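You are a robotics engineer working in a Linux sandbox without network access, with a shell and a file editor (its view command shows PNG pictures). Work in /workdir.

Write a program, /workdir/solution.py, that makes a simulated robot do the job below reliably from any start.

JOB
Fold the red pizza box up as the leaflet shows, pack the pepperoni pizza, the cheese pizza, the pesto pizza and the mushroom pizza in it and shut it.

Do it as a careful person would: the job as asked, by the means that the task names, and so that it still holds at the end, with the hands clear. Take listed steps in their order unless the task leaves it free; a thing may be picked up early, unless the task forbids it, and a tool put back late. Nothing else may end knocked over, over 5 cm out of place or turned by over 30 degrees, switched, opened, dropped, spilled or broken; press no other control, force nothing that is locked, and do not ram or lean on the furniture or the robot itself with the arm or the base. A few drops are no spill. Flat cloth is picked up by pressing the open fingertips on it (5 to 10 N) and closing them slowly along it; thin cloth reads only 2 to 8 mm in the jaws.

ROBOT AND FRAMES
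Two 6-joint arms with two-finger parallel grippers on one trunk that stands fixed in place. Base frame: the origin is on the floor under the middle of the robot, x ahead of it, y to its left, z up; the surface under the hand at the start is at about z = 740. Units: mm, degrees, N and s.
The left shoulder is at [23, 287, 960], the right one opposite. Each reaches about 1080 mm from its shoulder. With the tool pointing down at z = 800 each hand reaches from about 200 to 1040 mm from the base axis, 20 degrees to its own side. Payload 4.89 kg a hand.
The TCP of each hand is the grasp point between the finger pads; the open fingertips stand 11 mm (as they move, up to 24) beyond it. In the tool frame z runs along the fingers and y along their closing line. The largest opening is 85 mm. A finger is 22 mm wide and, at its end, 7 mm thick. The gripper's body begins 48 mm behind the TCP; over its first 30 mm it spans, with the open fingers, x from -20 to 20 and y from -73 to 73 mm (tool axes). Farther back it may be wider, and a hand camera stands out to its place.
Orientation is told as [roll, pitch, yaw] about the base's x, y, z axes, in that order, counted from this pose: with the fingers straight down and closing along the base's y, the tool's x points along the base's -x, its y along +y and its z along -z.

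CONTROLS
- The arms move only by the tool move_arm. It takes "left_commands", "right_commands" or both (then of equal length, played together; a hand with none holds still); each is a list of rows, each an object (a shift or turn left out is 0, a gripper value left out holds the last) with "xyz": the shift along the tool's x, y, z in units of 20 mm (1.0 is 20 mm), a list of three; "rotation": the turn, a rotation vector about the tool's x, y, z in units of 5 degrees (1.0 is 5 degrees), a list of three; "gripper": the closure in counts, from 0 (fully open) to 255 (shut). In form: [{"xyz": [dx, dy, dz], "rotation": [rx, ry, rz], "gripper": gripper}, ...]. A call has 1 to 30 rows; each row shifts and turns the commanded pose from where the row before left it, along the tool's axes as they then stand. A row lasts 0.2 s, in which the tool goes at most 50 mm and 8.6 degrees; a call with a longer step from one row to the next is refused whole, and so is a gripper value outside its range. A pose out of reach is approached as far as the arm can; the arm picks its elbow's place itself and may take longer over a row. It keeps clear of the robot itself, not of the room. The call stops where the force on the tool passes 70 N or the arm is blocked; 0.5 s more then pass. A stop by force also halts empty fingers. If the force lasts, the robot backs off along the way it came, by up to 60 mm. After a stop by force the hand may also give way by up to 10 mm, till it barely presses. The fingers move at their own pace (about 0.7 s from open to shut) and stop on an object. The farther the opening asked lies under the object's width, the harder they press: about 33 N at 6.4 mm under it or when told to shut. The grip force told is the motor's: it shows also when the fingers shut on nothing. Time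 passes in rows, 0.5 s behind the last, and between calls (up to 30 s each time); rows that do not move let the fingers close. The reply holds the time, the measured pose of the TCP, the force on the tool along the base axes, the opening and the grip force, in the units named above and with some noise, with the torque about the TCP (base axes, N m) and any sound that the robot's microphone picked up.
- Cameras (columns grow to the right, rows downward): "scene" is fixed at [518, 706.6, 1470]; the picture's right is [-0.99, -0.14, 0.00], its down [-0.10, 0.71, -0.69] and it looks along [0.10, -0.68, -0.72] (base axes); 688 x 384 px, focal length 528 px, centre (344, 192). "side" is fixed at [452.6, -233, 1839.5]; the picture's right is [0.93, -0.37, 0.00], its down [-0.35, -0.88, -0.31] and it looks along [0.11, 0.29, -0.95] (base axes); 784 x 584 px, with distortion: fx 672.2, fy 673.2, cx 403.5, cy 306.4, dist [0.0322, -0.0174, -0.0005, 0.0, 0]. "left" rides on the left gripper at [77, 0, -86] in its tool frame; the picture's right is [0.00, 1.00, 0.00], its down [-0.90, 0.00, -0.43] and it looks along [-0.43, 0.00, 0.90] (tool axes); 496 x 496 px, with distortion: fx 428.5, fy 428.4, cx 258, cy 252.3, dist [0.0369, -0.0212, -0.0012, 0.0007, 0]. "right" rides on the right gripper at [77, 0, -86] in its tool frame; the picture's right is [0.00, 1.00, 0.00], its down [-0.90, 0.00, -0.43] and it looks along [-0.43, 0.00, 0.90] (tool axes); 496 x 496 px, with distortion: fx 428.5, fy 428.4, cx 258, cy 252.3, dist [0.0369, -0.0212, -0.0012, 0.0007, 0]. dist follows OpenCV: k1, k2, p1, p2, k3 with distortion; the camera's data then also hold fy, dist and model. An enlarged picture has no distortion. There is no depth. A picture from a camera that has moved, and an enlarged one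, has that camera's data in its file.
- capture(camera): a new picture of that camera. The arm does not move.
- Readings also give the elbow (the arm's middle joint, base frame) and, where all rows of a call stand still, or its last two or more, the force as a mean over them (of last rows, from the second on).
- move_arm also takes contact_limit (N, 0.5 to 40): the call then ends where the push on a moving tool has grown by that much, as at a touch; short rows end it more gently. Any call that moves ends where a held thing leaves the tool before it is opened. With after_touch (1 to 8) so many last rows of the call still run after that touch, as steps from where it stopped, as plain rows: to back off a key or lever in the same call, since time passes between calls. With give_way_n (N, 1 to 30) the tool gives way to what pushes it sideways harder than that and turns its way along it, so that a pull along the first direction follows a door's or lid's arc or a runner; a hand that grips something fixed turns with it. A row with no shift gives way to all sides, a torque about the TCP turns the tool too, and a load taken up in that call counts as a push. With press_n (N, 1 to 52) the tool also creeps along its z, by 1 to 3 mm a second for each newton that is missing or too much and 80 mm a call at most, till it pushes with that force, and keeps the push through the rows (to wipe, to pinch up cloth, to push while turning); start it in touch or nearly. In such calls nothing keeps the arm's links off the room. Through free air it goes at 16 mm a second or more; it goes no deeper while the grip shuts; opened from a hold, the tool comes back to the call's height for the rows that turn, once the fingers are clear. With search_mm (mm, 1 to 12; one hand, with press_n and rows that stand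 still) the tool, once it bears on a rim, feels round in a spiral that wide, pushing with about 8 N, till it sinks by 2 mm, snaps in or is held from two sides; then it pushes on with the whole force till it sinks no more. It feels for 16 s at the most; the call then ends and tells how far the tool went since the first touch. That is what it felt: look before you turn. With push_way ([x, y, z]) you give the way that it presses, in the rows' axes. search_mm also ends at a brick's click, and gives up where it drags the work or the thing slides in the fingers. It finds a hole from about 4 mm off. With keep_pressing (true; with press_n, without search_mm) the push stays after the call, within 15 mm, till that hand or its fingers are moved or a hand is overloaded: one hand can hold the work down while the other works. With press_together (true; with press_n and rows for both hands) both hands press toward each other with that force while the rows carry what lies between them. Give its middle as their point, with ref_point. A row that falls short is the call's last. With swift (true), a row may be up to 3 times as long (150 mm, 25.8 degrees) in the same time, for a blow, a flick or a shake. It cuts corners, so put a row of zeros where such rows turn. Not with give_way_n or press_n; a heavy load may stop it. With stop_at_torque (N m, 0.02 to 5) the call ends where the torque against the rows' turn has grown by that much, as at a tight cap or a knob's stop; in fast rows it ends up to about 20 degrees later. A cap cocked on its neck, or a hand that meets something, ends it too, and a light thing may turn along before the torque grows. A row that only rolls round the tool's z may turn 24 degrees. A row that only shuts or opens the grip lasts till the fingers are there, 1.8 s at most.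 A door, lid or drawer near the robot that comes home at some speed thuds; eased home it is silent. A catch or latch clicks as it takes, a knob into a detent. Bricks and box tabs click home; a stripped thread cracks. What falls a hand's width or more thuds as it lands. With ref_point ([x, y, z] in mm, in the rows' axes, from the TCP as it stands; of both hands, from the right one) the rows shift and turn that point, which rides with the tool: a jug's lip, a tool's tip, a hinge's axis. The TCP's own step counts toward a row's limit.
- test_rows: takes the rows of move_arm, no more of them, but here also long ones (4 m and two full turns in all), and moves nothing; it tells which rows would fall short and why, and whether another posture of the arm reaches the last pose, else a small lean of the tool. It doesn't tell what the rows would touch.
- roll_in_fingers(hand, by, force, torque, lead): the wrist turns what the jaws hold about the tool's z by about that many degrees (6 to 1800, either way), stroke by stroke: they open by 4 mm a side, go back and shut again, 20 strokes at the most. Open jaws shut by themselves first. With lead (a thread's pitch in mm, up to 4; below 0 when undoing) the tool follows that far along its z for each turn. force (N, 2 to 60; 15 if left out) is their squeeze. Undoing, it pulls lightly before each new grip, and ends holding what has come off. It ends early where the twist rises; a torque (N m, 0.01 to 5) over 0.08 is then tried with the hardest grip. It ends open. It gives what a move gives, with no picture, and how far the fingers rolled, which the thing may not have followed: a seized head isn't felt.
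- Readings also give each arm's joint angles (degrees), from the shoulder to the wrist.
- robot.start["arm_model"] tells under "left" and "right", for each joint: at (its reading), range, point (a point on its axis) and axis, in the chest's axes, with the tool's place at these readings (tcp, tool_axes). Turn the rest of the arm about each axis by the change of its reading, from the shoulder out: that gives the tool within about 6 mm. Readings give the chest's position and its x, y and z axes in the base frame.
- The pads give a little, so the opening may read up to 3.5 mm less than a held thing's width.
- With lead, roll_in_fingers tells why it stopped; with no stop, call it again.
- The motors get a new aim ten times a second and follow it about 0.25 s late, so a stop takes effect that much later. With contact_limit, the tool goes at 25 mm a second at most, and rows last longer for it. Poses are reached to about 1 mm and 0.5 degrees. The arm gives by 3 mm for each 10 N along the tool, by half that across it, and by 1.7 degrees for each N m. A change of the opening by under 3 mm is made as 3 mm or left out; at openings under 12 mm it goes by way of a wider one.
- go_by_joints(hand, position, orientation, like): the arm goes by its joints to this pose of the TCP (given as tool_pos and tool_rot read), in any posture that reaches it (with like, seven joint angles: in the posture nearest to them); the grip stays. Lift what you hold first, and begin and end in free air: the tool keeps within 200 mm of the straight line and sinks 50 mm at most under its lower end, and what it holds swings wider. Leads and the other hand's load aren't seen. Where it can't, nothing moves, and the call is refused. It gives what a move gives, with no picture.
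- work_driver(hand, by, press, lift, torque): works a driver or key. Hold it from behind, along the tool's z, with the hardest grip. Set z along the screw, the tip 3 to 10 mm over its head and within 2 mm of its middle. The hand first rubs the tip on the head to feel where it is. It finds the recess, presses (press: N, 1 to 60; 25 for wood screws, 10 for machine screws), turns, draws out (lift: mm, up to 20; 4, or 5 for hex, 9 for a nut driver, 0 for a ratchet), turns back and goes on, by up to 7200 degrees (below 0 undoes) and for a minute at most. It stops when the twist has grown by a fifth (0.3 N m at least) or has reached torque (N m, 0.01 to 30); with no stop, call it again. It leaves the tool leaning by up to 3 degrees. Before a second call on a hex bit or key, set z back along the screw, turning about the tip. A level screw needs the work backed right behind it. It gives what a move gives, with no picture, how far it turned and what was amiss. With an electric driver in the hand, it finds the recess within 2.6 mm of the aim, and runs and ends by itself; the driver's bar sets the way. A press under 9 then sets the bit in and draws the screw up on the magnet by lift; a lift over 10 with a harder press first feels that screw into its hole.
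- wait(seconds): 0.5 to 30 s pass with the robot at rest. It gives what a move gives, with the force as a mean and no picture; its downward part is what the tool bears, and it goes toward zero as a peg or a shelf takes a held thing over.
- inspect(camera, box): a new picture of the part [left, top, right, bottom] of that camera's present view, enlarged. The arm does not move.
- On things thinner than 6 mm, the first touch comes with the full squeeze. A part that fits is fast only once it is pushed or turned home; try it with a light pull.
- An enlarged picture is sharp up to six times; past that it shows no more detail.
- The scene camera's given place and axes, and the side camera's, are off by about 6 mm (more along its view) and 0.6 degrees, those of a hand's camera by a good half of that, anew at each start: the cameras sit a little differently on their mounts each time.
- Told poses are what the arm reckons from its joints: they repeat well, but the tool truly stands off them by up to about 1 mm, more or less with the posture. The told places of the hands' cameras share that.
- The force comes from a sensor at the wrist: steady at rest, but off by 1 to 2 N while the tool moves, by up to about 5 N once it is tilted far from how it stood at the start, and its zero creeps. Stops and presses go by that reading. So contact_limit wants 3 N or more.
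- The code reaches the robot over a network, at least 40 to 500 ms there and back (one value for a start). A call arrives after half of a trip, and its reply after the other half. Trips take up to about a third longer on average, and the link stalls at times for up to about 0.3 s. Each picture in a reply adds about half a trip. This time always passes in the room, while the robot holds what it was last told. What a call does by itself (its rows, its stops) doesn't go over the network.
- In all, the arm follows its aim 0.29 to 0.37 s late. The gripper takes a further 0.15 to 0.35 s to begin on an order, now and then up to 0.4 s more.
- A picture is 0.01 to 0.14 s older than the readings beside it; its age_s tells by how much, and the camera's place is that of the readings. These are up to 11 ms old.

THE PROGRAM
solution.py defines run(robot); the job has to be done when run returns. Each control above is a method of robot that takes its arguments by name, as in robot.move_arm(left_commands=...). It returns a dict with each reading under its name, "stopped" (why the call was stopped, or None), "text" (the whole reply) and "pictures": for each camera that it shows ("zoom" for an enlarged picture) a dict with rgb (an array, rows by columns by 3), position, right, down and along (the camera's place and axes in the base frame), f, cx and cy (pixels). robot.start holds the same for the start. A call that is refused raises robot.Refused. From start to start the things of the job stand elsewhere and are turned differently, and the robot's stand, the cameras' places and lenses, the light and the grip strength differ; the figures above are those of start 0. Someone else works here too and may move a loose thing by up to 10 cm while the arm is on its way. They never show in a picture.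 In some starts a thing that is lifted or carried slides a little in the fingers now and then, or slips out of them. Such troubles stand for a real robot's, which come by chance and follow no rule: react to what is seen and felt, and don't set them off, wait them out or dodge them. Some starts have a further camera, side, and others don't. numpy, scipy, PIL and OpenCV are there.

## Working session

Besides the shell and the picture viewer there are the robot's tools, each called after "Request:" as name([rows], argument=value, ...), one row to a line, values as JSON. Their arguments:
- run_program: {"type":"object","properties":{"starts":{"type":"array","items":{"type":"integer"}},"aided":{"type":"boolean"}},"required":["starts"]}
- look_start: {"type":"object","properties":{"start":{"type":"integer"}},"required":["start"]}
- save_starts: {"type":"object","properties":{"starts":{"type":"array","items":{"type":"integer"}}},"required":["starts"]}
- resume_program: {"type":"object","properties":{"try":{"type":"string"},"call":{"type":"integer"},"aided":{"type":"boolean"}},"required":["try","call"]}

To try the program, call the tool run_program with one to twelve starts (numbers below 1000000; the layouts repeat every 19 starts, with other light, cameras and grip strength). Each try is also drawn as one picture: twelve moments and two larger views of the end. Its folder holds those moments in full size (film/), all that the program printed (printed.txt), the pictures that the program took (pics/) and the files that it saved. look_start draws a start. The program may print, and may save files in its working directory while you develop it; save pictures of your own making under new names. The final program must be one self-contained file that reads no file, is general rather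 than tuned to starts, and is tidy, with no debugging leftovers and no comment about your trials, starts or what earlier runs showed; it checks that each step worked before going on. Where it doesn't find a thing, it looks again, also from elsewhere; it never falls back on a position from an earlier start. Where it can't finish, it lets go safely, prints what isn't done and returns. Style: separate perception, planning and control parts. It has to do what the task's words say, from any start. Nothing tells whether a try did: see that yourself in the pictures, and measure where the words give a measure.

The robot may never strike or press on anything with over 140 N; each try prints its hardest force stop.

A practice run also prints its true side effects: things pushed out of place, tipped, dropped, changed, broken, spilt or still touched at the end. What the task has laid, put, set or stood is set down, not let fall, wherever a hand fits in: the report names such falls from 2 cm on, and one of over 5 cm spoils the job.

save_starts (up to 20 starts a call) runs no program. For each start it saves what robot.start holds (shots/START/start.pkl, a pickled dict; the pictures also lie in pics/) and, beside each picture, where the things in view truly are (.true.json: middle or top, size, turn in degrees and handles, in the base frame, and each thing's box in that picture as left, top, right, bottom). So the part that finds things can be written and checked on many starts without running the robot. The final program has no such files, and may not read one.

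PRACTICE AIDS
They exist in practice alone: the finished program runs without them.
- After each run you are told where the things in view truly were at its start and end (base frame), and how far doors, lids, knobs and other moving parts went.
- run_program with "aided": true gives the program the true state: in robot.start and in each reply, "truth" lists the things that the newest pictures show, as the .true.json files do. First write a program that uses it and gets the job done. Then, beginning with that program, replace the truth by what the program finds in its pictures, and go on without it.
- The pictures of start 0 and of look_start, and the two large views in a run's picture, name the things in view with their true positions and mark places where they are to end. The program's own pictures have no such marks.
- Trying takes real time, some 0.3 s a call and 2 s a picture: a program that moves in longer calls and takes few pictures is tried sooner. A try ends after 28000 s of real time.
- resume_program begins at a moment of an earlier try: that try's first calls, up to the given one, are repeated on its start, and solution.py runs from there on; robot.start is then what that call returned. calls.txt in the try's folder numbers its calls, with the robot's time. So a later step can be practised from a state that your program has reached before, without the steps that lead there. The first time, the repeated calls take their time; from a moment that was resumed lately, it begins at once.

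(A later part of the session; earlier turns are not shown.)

```bash
cd /workdir && ls && wc -l src/* dev/wrap.py && cat build.sh last.sh && cat dev/wrap.py
```

```text
build.sh
dev
last.sh
pics
runs
shots
solution.py
src
start0
tools_geom.py
tools_summary.py
   93 src/10_geometry.py
   82 src/20_model.py
  253 src/30_vision.py
  332 src/40_planning.py
  145 src/50_control.py
  384 src/60_job.py
   74 dev/wrap.py
 1363 total
#!/bin/bash
# build.sh final | build.sh FIRST LAST [STATE]
cd /workdir
python3 - "$@" <<'PY'
import glob,sys
s='\n\n'.join(open(f).read() for f in sorted(glob.glob('src/*.py')))
if sys.argv[1]!='final':
    s+='\nFIRST,LAST,STATE=%s,%s,%r\n'%(sys.argv[1],sys.argv[2],(sys.argv+[''])[3])+open('dev/wrap.py').read()
compile(s,'solution.py','exec'); open('solution.py','w').write(s)
PY
#!/bin/bash
d=$(ls -d /workdir/runs/* | tail -1); echo $d; date; cat $d/log.txt | grep -v "changed by as much" | sed "s/right /r/g; s/left /l/g; s/front /f/g; s/back /b/g; s/'//g" | cut -c1-${1:-300}


# ---------------- development wrapper ----------------
import pickle, sys, time as _time
np.set_printoptions(precision=1, suppress=True, linewidth=220)
LOG = open('log.txt', 'w')
def log(*a): print(*a, file=LOG, flush=True)
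TR = {}; FRESH = set(); NCALL = [0]; SHOWN = {}
SHORT = lambda n: ''.join(w[0] for w in n.split()) if ' ' in n else n
def tframe():
    t = TR.get('red pizza box')
    if not t: return None
    L = {'left side': (-81.5, 0), 'right side': (81.5, 0), 'back wall': (0, 86.6), 'front wall': (0, -86.6)}
    A = [(0, 0)]; B = [t['centre'][:2]]
    for n, p in L.items():
        if 'red pizza box ' + n in FRESH: A.append(p); B.append(TR['red pizza box ' + n]['pivot'][:2])
    A = np.array(A, float); B = np.array(B, float); y = t['yaw']
    if len(A) > 2:
        a = A - A.mean(0); c = B - B.mean(0)
        y += np.clip(wrap(np.degrees(np.arctan2((a[:, 0] * c[:, 1] - a[:, 1] * c[:, 0]).sum(), (a * c).sum())) - y), -.5, .5)
    return Frame([*(B - A @ turn(Z, y)[:2, :2].T).mean(0), 740], y)
def tbends(): return {n[14:].replace('lid ', '').replace('lid', 'lid'): t['now'] for n, t in TR.items() if 'now' in t and n in FRESH}
class Spy:
    def __init__(s, r): s.r = r; s.Refused = r.Refused; s.start = r.start; s.take(r.start)
    def take(s, r):
        if r.get('truth'):
            FRESH.clear()
            for t in r['truth']: TR[t['name']] = t; FRESH.add(t['name'])
        return r
    def __getattr__(s, k):
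        def f(**kw):
            NCALL[0] += 1; r = s.take(getattr(s.r, k)(**kw))
            for l in r['text'].split('\n'):
                if 'heard' in l or 'stopped' in l or 'reach' in l or 'keep' in l and 'clear' in l: log('   #', l[:170])
            return r
        return f
_run0 = Arms._run
def _run(self, paths, **kw):
    r = _run0(self, paths, **kw); F = tframe() or (JOB[0].box.frame if JOB[0].box else None)
    f = sys._getframe(1)
    while f.f_code.co_name in ('move', 'move_together', 'nudge', 'go', 'grip'): f = f.f_back
    if F and f.f_code.co_name not in ('view', 'park', 'survey', 'bear', 'pin', 'unpin', 'unload', 'let_go'):
        b = tbends(); ch = {SHORT(n): round(v) for n, v in b.items() if abs(v - SHOWN.get(n, 0)) > 1.5}; SHOWN.update({n: v for n, v in b.items() if SHORT(n) in ch})
        j = JOB[0].box.frame
        log('  ', NCALL[0], f.f_code.co_name, *[x for h in paths for x in (h[0], F.to_local(self.point(h, fingertip())), self.force(h) @ F.axes, self.opening(h))], ch or '', 'box', j.to_local(F.origin)[:2], round(wrap(F.yaw - j.yaw), 1))
    return r
Arms._run = _run
_fit0 = fit_box
def fit_box(views, box, creases=(), **kw):
    fit = _fit0(views, box, creases, **kw); F = tframe(); b = tbends()
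    log(' FIT', sys._getframe(1).f_code.co_name, 'err', *((F.to_local(fit.box.frame.origin)[:2], round(wrap(fit.box.frame.yaw - F.yaw), 1)) if F else (fit.box.frame.origin, fit.box.frame.yaw)), {SHORT(n): (round(float(fit.box.bends[n]), 1), b.get(n)) for n in creases} or '', 'sp', fit.spread, fit.support, fit.seat if kw else '')
    return fit
JOB = [None]
_steps0 = Job.steps
def steps(self):
    JOB[0] = self; out = []
    for i, (name, fn) in enumerate(_steps0(self)):
        if not FIRST <= i <= LAST: continue
        def g(name=name, fn=fn, i=i):
            F = tframe(); log('STEP', i, name, 'call', NCALL[0], 't', self.arms.reading['t'], *((F.origin, round(F.yaw, 1)) if F else ()))
            pickle.dump(({k: v for k, v in vars(self).items() if k not in ('arms', 'box')}, self.box and (self.frame.origin, self.frame.yaw, self.box.bends), {h: tuple(p) for h, p in self.arms.aim.items()}, self.arms.unloaded, NCALL[0]), open('state%d.pkl' % i, 'wb'))
            fn()
            if i == LAST: g(name='end', fn=lambda: None, i=i + 1)
        out.append((name, g))
    if FIRST:
        d, b, aim, self.arms.unloaded, NCALL[0] = pickle.load(open('/workdir/runs/%s/state%d.pkl' % (STATE, FIRST), 'rb'))
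        vars(self).update(d); self.box = Box(Frame(b[0], b[1]), b[2]); self.arms.aim = {h: Pose(*p) for h, p in aim.items()}
    return out
Job.steps = steps
_main = run
def run(robot):
    spy = Spy(robot)
    if 'left_tool_pos' not in robot.start: spy.start = spy.wait(seconds=0.5)
    _main(spy)
```

```bash
cd /workdir && cat src/10_geometry.py src/20_model.py
```

```text
"""Fold the red pizza box as its leaflet shows, pack the four pizzas in it and shut it.

One hand pins the card to the table while the other folds.  Creases spring back to
about 0.6 of the angle they were bent to, so panels that must stand by themselves are
bent well past square.  The lid's flap is left springy: tucked in, it holds the lid shut.

Parts: geometry, box model, perception, planning, control, the job.  Units: mm, degrees, N.
"""
import re
from collections import namedtuple

import cv2
import numpy as np
from scipy import ndimage
from scipy.spatial.transform import Rotation

# ======================================================================================
# Geometry
# ======================================================================================

HANDS = ("left", "right")
OWN_SIDE = {"left": 1, "right": -1}
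X, Y, Z = np.eye(3)
DOWN = np.diag([-1.0, 1.0, -1.0])       # tool axes: fingers down, closing along y
SHUT = 0.0                              # opening that asks for fully shut fingers
FINGER_HALF = 11.0                      # half the width of a finger
CAMERA_AT = np.array([77.0, 0.0, -86.0])
CAMERA_ALONG = np.array([-0.43, 0.0, 0.903])

# A waypoint of a hand; opening (mm) and step (mm a row) may be left out.
Pose = namedtuple("Pose", "pos rot opening step", defaults=(None, None))


class Trouble(Exception):
    """A step cannot be finished."""


def vec(*parts):
    return np.array(parts, float)


def cos_sin(angle):
    return np.cos(np.radians(angle)), np.sin(np.radians(angle))


def turn(axis, angle):
    return Rotation.from_rotvec(np.radians(angle) * np.asarray(axis, float)).as_matrix()


def wrap(angle):
    return (angle + 180.0) % 360.0 - 180.0


def sweep(start, end, step):
    """Values after start up to end, evenly spaced and at most step apart."""
    return np.linspace(start, end, max(1, int(np.ceil(abs(end - start) / step))) + 1)[1:]


def tip_reach(opening):
    """How far the fingertips stand beyond the TCP; the fingers swing on 57 mm links."""
    return 24.0 - 57.0 * (0.9945 - np.sqrt(1.0 - ((opening / 2.0 - 6.0) / 57.0) ** 2))


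def fingertip(x=0.0, side=0, opening=SHUT):
    """A point of the fingertips in the tool frame; side picks the finger at +y or -y."""
    return vec(x, side * opening / 2.0, tip_reach(opening) if opening else 24.0)


class Frame:
    """An upright frame on the table: the origin and a turn about z."""

    def __init__(self, origin, yaw):
        self.origin, self.yaw, self.axes = np.array(origin, float), float(yaw), turn(Z, yaw)

    def to_base(self, points):
        return self.origin + np.asarray(points, float) @ self.axes.T

    def to_local(self, points):
        return (np.asarray(points, float) - self.origin) @ self.axes

    def place(self, point, rot, tool_point=fingertip(), opening=None, step=None):
        """The pose that puts tool_point on point, with the tool's axes rot (in this frame)."""
        rot = self.axes @ rot
        return Pose(self.to_base(point) - rot @ tool_point, rot, opening, step)


def camera_pose(target, distance, yaw=0.0, tilt=0.0, opening=None):
    """The pose whose hand camera has target a little above the middle of its picture."""
    rot = turn(Z, yaw) @ turn(Y, tilt) @ DOWN
    sight = rot @ turn(Y, 9.0) @ CAMERA_ALONG
    return Pose(target - distance * sight - rot @ CAMERA_AT, rot, opening)


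# ======================================================================================
# Box model: x to the right, y toward the lid, origin on the table under the box's floor
# ======================================================================================

CARD = 2.6                  # thickness; the creases lie halfway through it
SKIN = CARD / 2.0
SIDE_X, SIDE_HEIGHT = 81.5, 41.0
EAR_Y = 83.3
WALL_Y, WALL_HEIGHT = 86.6, 40.9
LID_HALF, LID_LENGTH = 77.0, 163.0
WING_WIDTH, FLAP_WIDTH = 32.0, 32.0
INNER_WALL_Y = -79.4        # where the front wall's inner half stands once it is locked

# A panel turns up about its crease (a point on it) and reaches from there along way.
Panel = namedtuple("Panel", "parent crease way outline")


def _mirrored(half):
    return half + [(-x, y) for x, y in reversed(half)]


def _blank():
    lid, flap = WALL_Y + WALL_HEIGHT, WALL_Y + WALL_HEIGHT + LID_LENGTH
    panels = {
        "floor": Panel(None, (0, 0), (0, 1), _mirrored([(SIDE_X, -WALL_Y), (SIDE_X, WALL_Y)])),
        "front wall": Panel("floor", (0, -WALL_Y), (0, -1), _mirrored([(80, -WALL_Y), (80, -lid)])),
        "wall top": Panel("front wall", (0, -lid), (0, -1), _mirrored([(79, -lid), (79, -134.6)])),
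        "inner wall": Panel("wall top", (0, -134.6), (0, -1), _mirrored(
            [(79, -134.6), (76, -173), (62, -173), (62, -176), (28, -176), (28, -173)])),
        "back wall": Panel("floor", (0, WALL_Y), (0, 1), _mirrored([(80, WALL_Y), (80, lid)])),
        "lid": Panel("back wall", (0, lid), (0, 1), _mirrored([(LID_HALF, lid), (LID_HALF, flap)])),
        "flap": Panel("lid", (0, flap), (0, 1), _mirrored([(71.3, flap), (60, 322.5)])),
    }
    for hand in HANDS:
        s = -OWN_SIDE[hand]

        def add(name, parent, crease, way, outline):
            panels[hand + " " + name] = Panel(parent, (s * crease[0], crease[1]),
                                              (s * way[0], way[1]), [(s * x, y) for x, y in outline])

        add("side", "floor", (SIDE_X, 0), (1, 0),
            [(SIDE_X, -EAR_Y), (122, -EAR_Y), (122, EAR_Y), (SIDE_X, EAR_Y)])
        add("back ear", hand + " side", (0, EAR_Y), (0, 1),
            [(84.5, EAR_Y), (120, EAR_Y), (120, 111.8), (110, 131.8), (84.5, 131.8)])
        add("front ear", hand + " side", (0, -EAR_Y), (0, -1),
            [(84.5, -EAR_Y), (120, -EAR_Y), (120, -115.7), (110, -135.7), (84.5, -135.7)])
        add("wing", "lid", (LID_HALF, 0), (1, 0),
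            [(LID_HALF, 134), (88, 139), (100, 152.5), (109, 170), (109, 270.7), (LID_HALF, 283.3)])
    return panels


PANELS = _blank()


class Box:
    """Where the box stands and how far each crease is bent (0 is flat)."""

    def __init__(self, frame, bends=None):
        self.frame = frame
        self.bends = dict(bends or {})

    def changed(self, names, change):
        """A copy, moved by change[:3] (x, y, yaw) and bent by the rest at the named creases."""
        frame = Frame(self.frame.origin + [change[0], change[1], 0.0], self.frame.yaw + change[2])
        bent = {name: self.bends.get(name, 0.0) + by for name, by in zip(names, change[3:])}
        return Box(frame, {**self.bends, **bent})

    def placements(self):
        """For each panel the (rotation, shift) from the flat blank's mid-plane to the base."""
        placed = {None: (self.frame.axes, self.frame.to_base(SKIN * Z))}
        for name, panel in PANELS.items():
            rot, shift = placed[panel.parent]
            crease = vec(*panel.crease, 0)
            bend = turn(vec(panel.way[1], -panel.way[0], 0), self.bends.get(name, 0.0))
            placed[name] = (rot @ bend, shift + rot @ (crease - bend @ crease))
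        return placed

    def outlines(self, height=0.0):
        """The corners of every panel in the base frame, this far above its mid-plane."""
        placed = self.placements()
        return [vec(*[(x, y, height) for x, y in panel.outline]) @ placed[name][0].T + placed[name][1]
                for name, panel in PANELS.items()]
```

```bash
cd /workdir && cat src/40_planning.py
```

```text
# ======================================================================================
# Planning: where to look
# ======================================================================================

SHOULDERS = {hand: vec(60, 420 * OWN_SIDE[hand], 960) for hand in HANDS}
PARKED = {"left": Pose(vec(480, 450, 1100), DOWN), "right": Pose(vec(480, -330, 1100), DOWN)}
WRIST_BEHIND, WRIST_REACH = 265.0, 875.0

# Spots on the table (x, y) for the left and the right camera; later rounds look elsewhere.
SURVEYS = (((500, 200), (500, -250)), ((650, 60), (680, -380)), ((420, 380), (400, -120)))

# Views that tell a camera's seat: the spot along the blank, distance, yaw and tilt.
SEAT_VIEWS = ((-40, 330, -75, 5), (180, 330, -75, 20), (70, 460, 0, 15),
              (180, 330, 75, 5), (-40, 330, 75, 20), (70, 380, 0, -10))


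def wrist_span(hand, pose):
    return pose.pos - WRIST_BEHIND * pose.rot[:, 2] - SHOULDERS[hand]


def within_reach(hand, pose):
    """The pose, drawn back level toward the shoulder where it is too far from it."""
    span = wrist_span(hand, pose)
    allowed = np.sqrt(WRIST_REACH ** 2 - span[2] ** 2)
    excess = max(0.0, 1.0 - allowed / np.linalg.norm(span[:2]))
    return pose._replace(pos=pose.pos - excess * span * [1, 1, 0])


def view_from(hand, target, distance, yaw=0.0, tilt=15.0, opening=85.0):
    return within_reach(hand, camera_pose(target, distance, yaw, tilt, opening))


# ======================================================================================
# Planning: sliding the flat blank to where both hands can work on it
# ======================================================================================

# The blank is caged by two shut grippers, across its diagonal: the left one in the notch
# between back ear and wing, the right one in the corner between front ear and inner wall.
CAGE = {"left": vec(-106.0, 138.8, -2.0), "right": vec(91.0, -142.6, -2.0)}
CAGE_ENTRY = {"left": vec(-20.0, 10.0, 0.0), "right": vec(12.0, -12.0, 0.0)}


def plan_slide(chart, box):
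    """Frames that take the blank, clear of other things, to lie with its lid to the left."""
    clearance, rim, start = chart.clearance(box), MARK_POINT[::3], box.frame

    def crowding(frame, wanted):
        room = ndimage.map_coordinates(clearance, chart.cells(frame.to_base(rim)).T, order=1)
        lack = np.maximum(wanted - room, 0.0)
        return lack.max() ** 2 + np.mean(lack ** 2)

    wish = vec(np.clip(start.origin[0], 540.0, 600.0), 40.0, start.origin[2])
    places = [Frame(wish + [x, y, 0], 0.0) for x in range(-30, 31, 10) for y in range(-20, 141, 10)]
    goal = min(places, key=lambda frame: crowding(frame, 55.0) + np.linalg.norm(frame.origin - wish))
    swing = np.clip(wrap(-start.yaw), -115.0, 115.0)
    middle = vec(0, 70, 0)
    first, last = start.to_base(middle), goal.to_base(middle)

    def route(detour, count):
        frames = []
        for part in np.linspace(0.0, 1.0, count + 1)[1:]:
            yaw = start.yaw + part * swing
            at = first + part * (last - first) + np.sin(np.pi * part) * detour
            frames.append(Frame(at - turn(Z, yaw) @ middle, yaw))
        return frames

    detours = [vec(x, y, 0) for x in range(-80, 81, 20) for y in range(-80, 141, 20)]
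    return route(min(detours, key=lambda detour: np.linalg.norm(detour) + sum(
        crowding(frame, 35.0) for frame in route(detour, 16))), 36)


def cage_pose(frame, hand, grip, out=0.0, up=0.0):
    """A hand in the cage (out = 0) or clear of it (out = 1); grip is from plan_cage."""
    flank, spin = grip
    spot = (CAGE[hand] + out * CAGE_ENTRY[hand]) * [flank, 1, 1] + up * Z
    return frame.place(spot, turn(Z, spin) @ DOWN, opening=SHUT)


def plan_cage(route):
    """Of the two diagonals the one that stretches the arms less, and the grippers' turn."""
    spin = 0.0 if abs(wrap(route[0].yaw)) < 125.0 else 180.0
    return min(((1, spin), (-1, spin)), key=lambda grip: max(
        np.linalg.norm(wrist_span(hand, cage_pose(frame, hand, grip))) for frame in route for hand in HANDS))


# ======================================================================================
# Planning: the folds, in the box's frame
# ======================================================================================

def leaning(hand, lean):
    """Tool axes with the camera on the hand's own side and the body leaning out to it."""
    return turn(X, -lean * OWN_SIDE[hand]) @ turn(Z, -90 * OWN_SIDE[hand]) @ DOWN


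def pin_pose(frame, hand, y, height):
    """The shut fingers leaning over the spot on the floor that they pin down."""
    return frame.place((0, y + OWN_SIDE[hand] * 0.65 * max(height - 10, 0), height),
                       leaning(hand, 35), fingertip(FINGER_HALF), SHUT)


class EdgeLift:
    """Lifts a flat panel by pushing a finger against its edge and leaning it in under.

    edge is where the finger pushes and outward that edge's normal; the edge lies length
    along way from the crease that is to bend.
    """

    def __init__(self, frame, edge, outward, rot, way, length):
        self.frame, self.edge, self.outward, self.rot = frame, vec(*edge, 0), vec(*outward, 0), rot
        self.way, self.length = vec(*way, 0), length
        self.corner = fingertip() - FINGER_HALF * (rot.T @ self.outward)

    def _swing(self, angle):
        c, s = cos_sin(angle)
        return (c - 1.0) * self.way + s * Z

    def beside(self, gap, height):
        return self.frame.place(self.edge + gap * self.outward + height * Z, self.rot, self.corner, SHUT)

    def raised(self, angle):
        edge = self.edge + self.length * self._swing(angle)
        lean = turn(np.cross(Z, self.outward), np.clip(1.8 * (edge[2] - 1.0), 0.0, 35.0))
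        return self.frame.place(edge, lean @ self.rot, self.corner - Z, SHUT, 4.0)

    def left_off(self, angle):
        """The finger drawn straight out from the raised edge."""
        pose = self.raised(angle)
        return pose._replace(pos=pose.pos + 14.0 * self.push_back(angle))

    def push_back(self, angle):
        """The way in which the edge pushes back on the finger."""
        return self.frame.axes @ (self.outward + (self.outward @ self.way) * self._swing(angle))

    def gap(self, corner):
        """How far outside the flat edge the finger's corner stands."""
        return (self.frame.to_local(corner) - self.edge) @ self.outward


def side_lift(frame, s):
    return EdgeLift(frame, (s * (SIDE_X + SIDE_HEIGHT), -10), (s, 0), DOWN, (s, 0), SIDE_HEIGHT)


def front_lift(frame):
    return EdgeLift(frame, (0, -173), (0, -1), leaning("right", 0), (0, -1), 173 - WALL_Y)


def back_lift(frame):
    return EdgeLift(frame, (-LID_HALF - WING_WIDTH, WALL_Y + 95), (-1, 0), DOWN, (0, 1), 95.0)


def side_pose(frame, s, angle):
    """The finger behind the side (s: +1 right, -1 left) that is bent by angle."""
    c, sine = cos_sin(angle)
    if angle <= 90:
        x, z = SIDE_HEIGHT * c + SKIN * sine, np.clip(SIDE_HEIGHT * sine - 8, 1, 33)
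    else:
        x, z = 33 * c + SKIN * sine, SKIN + 33 * sine - SKIN * c
    return frame.place((s * (SIDE_X + x), 45, z), DOWN, fingertip(s * FINGER_HALF), SHUT)


def ear_pose(frame, s, end, angle, height=14.0):
    """The finger behind the ear (end: +1 back, -1 front) that is bent by angle."""
    c, sine = cos_sin(angle)
    along, behind = vec(-s * sine, end * c, 0), vec(s * c, end * sine, 0)
    bulk = max(FINGER_HALF * abs(c) + 5.8 * abs(sine), 7 * abs(c) + 12.7 * abs(sine))
    at = vec(s * SIDE_X, end * EAR_Y, height) + (30 if end > 0 else 33) * along + (SKIN + bulk) * behind
    return frame.place(at, DOWN, opening=SHUT)


def front_pose(frame, y, z, step=6.0):
    return frame.place((0, y, z), leaning("right", 0), fingertip(-FINGER_HALF), SHUT, step)


def front_roll_path(frame):
    """Stands the raised front wall up, then rolls its top and its inner half over the ears."""
    top = SKIN + WALL_HEIGHT
    path = [front_pose(frame, -WALL_Y - SKIN - 86.5 * c, min(86.5 * s - 10, 75))
            for c, s in map(cos_sin, range(20, 91, 10))]
    path += [front_pose(frame, -WALL_Y + 38 * s - SKIN * c, top + 38 * c + SKIN * s)
             for c, s in map(cos_sin, range(15, 91, 15))]
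    path += [front_pose(frame, INNER_WALL_Y + 2 * FINGER_HALF + 26 * c + SKIN * s, top - 26 * s + SKIN * c)
             for c, s in map(cos_sin, range(0, 76, 15))]
    return path


def wall_pinch_pose(frame, y, z, opening, tilt=0.0, asked=None, step=None):
    """The open gripper astride the front wall, given by the tip of its outer finger."""
    return frame.place((0, y, z), turn(X, tilt) @ DOWN, fingertip(0, -1, opening),
                       opening if asked is None else asked, step)


def wall_gather_path(frame):
    """With one finger behind the front wall, the other sweeps the inner half down to it."""
    path = []
    for angle, radius in ((10, 27), (20, 27), (30, 28), (40, 30), (50, 32), (60, 34), (65, 36)):
        c, s = cos_sin(angle)
        tilt = max(0.0, 25.0 * (1.0 - angle / 60.0))
        y, z = INNER_WALL_Y + radius * c + SKIN * s, SKIN + WALL_HEIGHT - radius * s + SKIN * c
        opening = (y + 88.0) / cos_sin(tilt)[0]
        path.append(wall_pinch_pose(frame, -88, z - opening * cos_sin(tilt)[1], opening, tilt))
    return path


def lid_carry_pose(frame, radius, angle):
    """The leaning finger under the lid, which stands out straight from the back wall."""
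    c, s = cos_sin(angle)
    return frame.place((0, WALL_Y + SKIN + radius * c, radius * s), leaning("left", 45),
                       fingertip(-FINGER_HALF), SHUT)


def lid_axes(slope):
    """The ways along the lid, and out of its inner face, when it stands at this slope."""
    c, s = cos_sin(slope)
    return vec(0, c, s), vec(0, -s, c)


def lid_crease(slope):
    """The middle of the lid's crease; it rides on the back wall, which stops upright."""
    return vec(0, WALL_Y, SKIN) + WALL_HEIGHT * lid_axes(min(slope, 90.0))[0]


def wing_pose(frame, s, slope, at, roll, opening, tool_point=None, tilt=0.0):
    """The gripper reaching down along the lid at the crease of a wing.

    at: outward from the crease, out of the lid's face, and up the lid.
    roll: the angle of the closing line from the outward way.
    """
    along, face = lid_axes(slope)
    c, sine = cos_sin(roll)
    closing = c * s * X + sine * face
    rot = turn(X, -tilt) @ np.column_stack([np.cross(closing, along), -closing, -along])
    point = lid_crease(slope) + (LID_HALF + at[0]) * s * X + at[1] * face + at[2] * along
    return frame.place(point, rot, fingertip(0, 0, opening) if tool_point is None else tool_point, opening)


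def wing_pinch_pose(frame, s, slope, angle, opening=3.0, up=126.0, radius=24.0):
    """The fingers on both faces of a wing that is bent by angle."""
    c, sine = cos_sin(angle)
    pose = wing_pose(frame, s, slope, (radius * c, radius * sine, up), 90 + angle, opening)
    return pose._replace(opening=SHUT) if opening <= 3.0 else pose


WING_STRADDLE = 27.0    # how far in from the wing's crease the lower finger backs the lid


def wing_straddle_pose(frame, s, slope, out, height, roll, opening, up=128.0):
    """The open gripper astride lid and wing, given by the corner of its lower finger."""
    return wing_pose(frame, s, slope, (out, height, up), roll, opening,
                     fingertip(s * FINGER_HALF, 1, opening), tilt=8.0)


def wing_squeeze_path(frame, s, slope):
    """With one finger under the lid, the other sweeps the standing wing over onto it."""
    path = []
    for c, sine in map(cos_sin, (55, 70, 85, 100, 115, 130)):
        across = vec(31 * c + SKIN * sine + WING_STRADDLE, 31 * sine - SKIN * c + SKIN)
        span = np.linalg.norm(across)
        roll = min(90.0, np.degrees(np.arctan2(across[1], across[0]) + np.arcsin(9.0 / span)))
        path += [wing_straddle_pose(frame, s, slope, -WING_STRADDLE, -SKIN, roll,
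                                    np.sqrt(span ** 2 - 9.0 ** 2))] * 3
    return path


def flap_pinch_pose(frame, slope, angle, opening=3.0, radius=9.0, raised=0.0):
    """The fingers on both faces of the flap that is bent by angle; the lid dips meanwhile."""
    slope = slope - 8.0 * angle / 90.0 + raised
    along, face = lid_axes(slope)
    c, s = cos_sin(angle)
    way, closing = c * along + s * face, c * face - s * along
    pose = frame.place(lid_crease(slope) + LID_LENGTH * along + radius * way,
                       np.column_stack([np.cross(closing, way), -closing, -way]),
                       fingertip(0, 0, opening), opening)
    return pose._replace(opening=SHUT) if opening <= 3.0 else pose


def lid_push_pose(frame, slope, up, off=SKIN):
    """The leaning finger on the lid's outer face, this far up from the lid's crease."""
    along, face = lid_axes(slope)
    rot = leaning("left", 45)
    corner = FINGER_HALF * np.clip(5.0 * (rot.T @ face)[0], -1.0, 1.0)
    return frame.place(lid_crease(slope) + up * along - off * face, rot, fingertip(corner), SHUT)


def back_stop_pose(frame, y, z):
    return frame.place((0, y, z), leaning("left", 20), fingertip(-FINGER_HALF), SHUT)


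def front_hold_pose(frame, y, z):
    return frame.place((0, y, z), leaning("right", 18), opening=SHUT)


def lid_press_pose(frame, gap, up, opening, tilt=8.0, off=0.0):
    """The open gripper's rear finger on the lid, which stands gap degrees short of level."""
    along, face = lid_axes(180.0 - gap)
    return frame.place(lid_crease(90.0) + up * along - (SKIN + off) * face, turn(X, tilt) @ DOWN,
                       fingertip(0, 1, opening), opening)


def flap_tuck_pose(frame, gap, angle, inward=0.0, opening=50.0, radius=18.0):
    """The front finger bends the flap in to angle while the rear one keeps the lid down."""
    along, face = lid_axes(180.0 - gap)
    c, s = cos_sin(angle)
    out, below = radius * c + SKIN * s, radius * s - SKIN * c
    tilt = np.degrees(np.arcsin((below + SKIN) / opening)) - gap
    return frame.place(lid_crease(90.0) + (LID_LENGTH + out) * along + below * face + inward * Y,
                       turn(X, tilt) @ DOWN, fingertip(0, -1, opening), opening)


# ======================================================================================
# Planning: the pizzas
# ======================================================================================

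PLACES = {"pepperoni": (31, 33), "cheese": (-31, 33), "pesto": (31, -29), "mushroom": (-31, -29)}
PICK_OPENING, HOLD_OPENING, FREE_OPENING = 68.0, 49.0, 64.0
GRIP_DEPTH = 13.0       # how far below a pizza's top the fingertips reach


def pizza_pose(top, yaw, above=0.0, opening=None, step=None):
    """The fingers round a pizza whose top's middle is this far above top."""
    return Pose(top + (above - GRIP_DEPTH + tip_reach(PIZZA_WIDTH)) * Z, turn(Z, yaw) @ DOWN, opening, step)


def plan_grip(top, others, tall, liked):
    """The yaw near liked that leaves both fingers most room; tall(points) tells of rims."""
    def cost(yaw):
        axes = turn(Z, yaw)
        fingers = top + vec(*[(x, s * y, 0) for s in (1, -1) for x in (-11, 0, 11) for y in (34, 42)]) @ axes.T
        room = min([np.linalg.norm((fingers - other)[:, :2], axis=1).min() - PIZZA_WIDTH / 2
                    for other in others] + [tall(fingers), 12.0])
        return abs(yaw - liked) / 30.0 - room

    return min(liked + np.arange(-90.0, 90.0, 10.0), key=cost)
```

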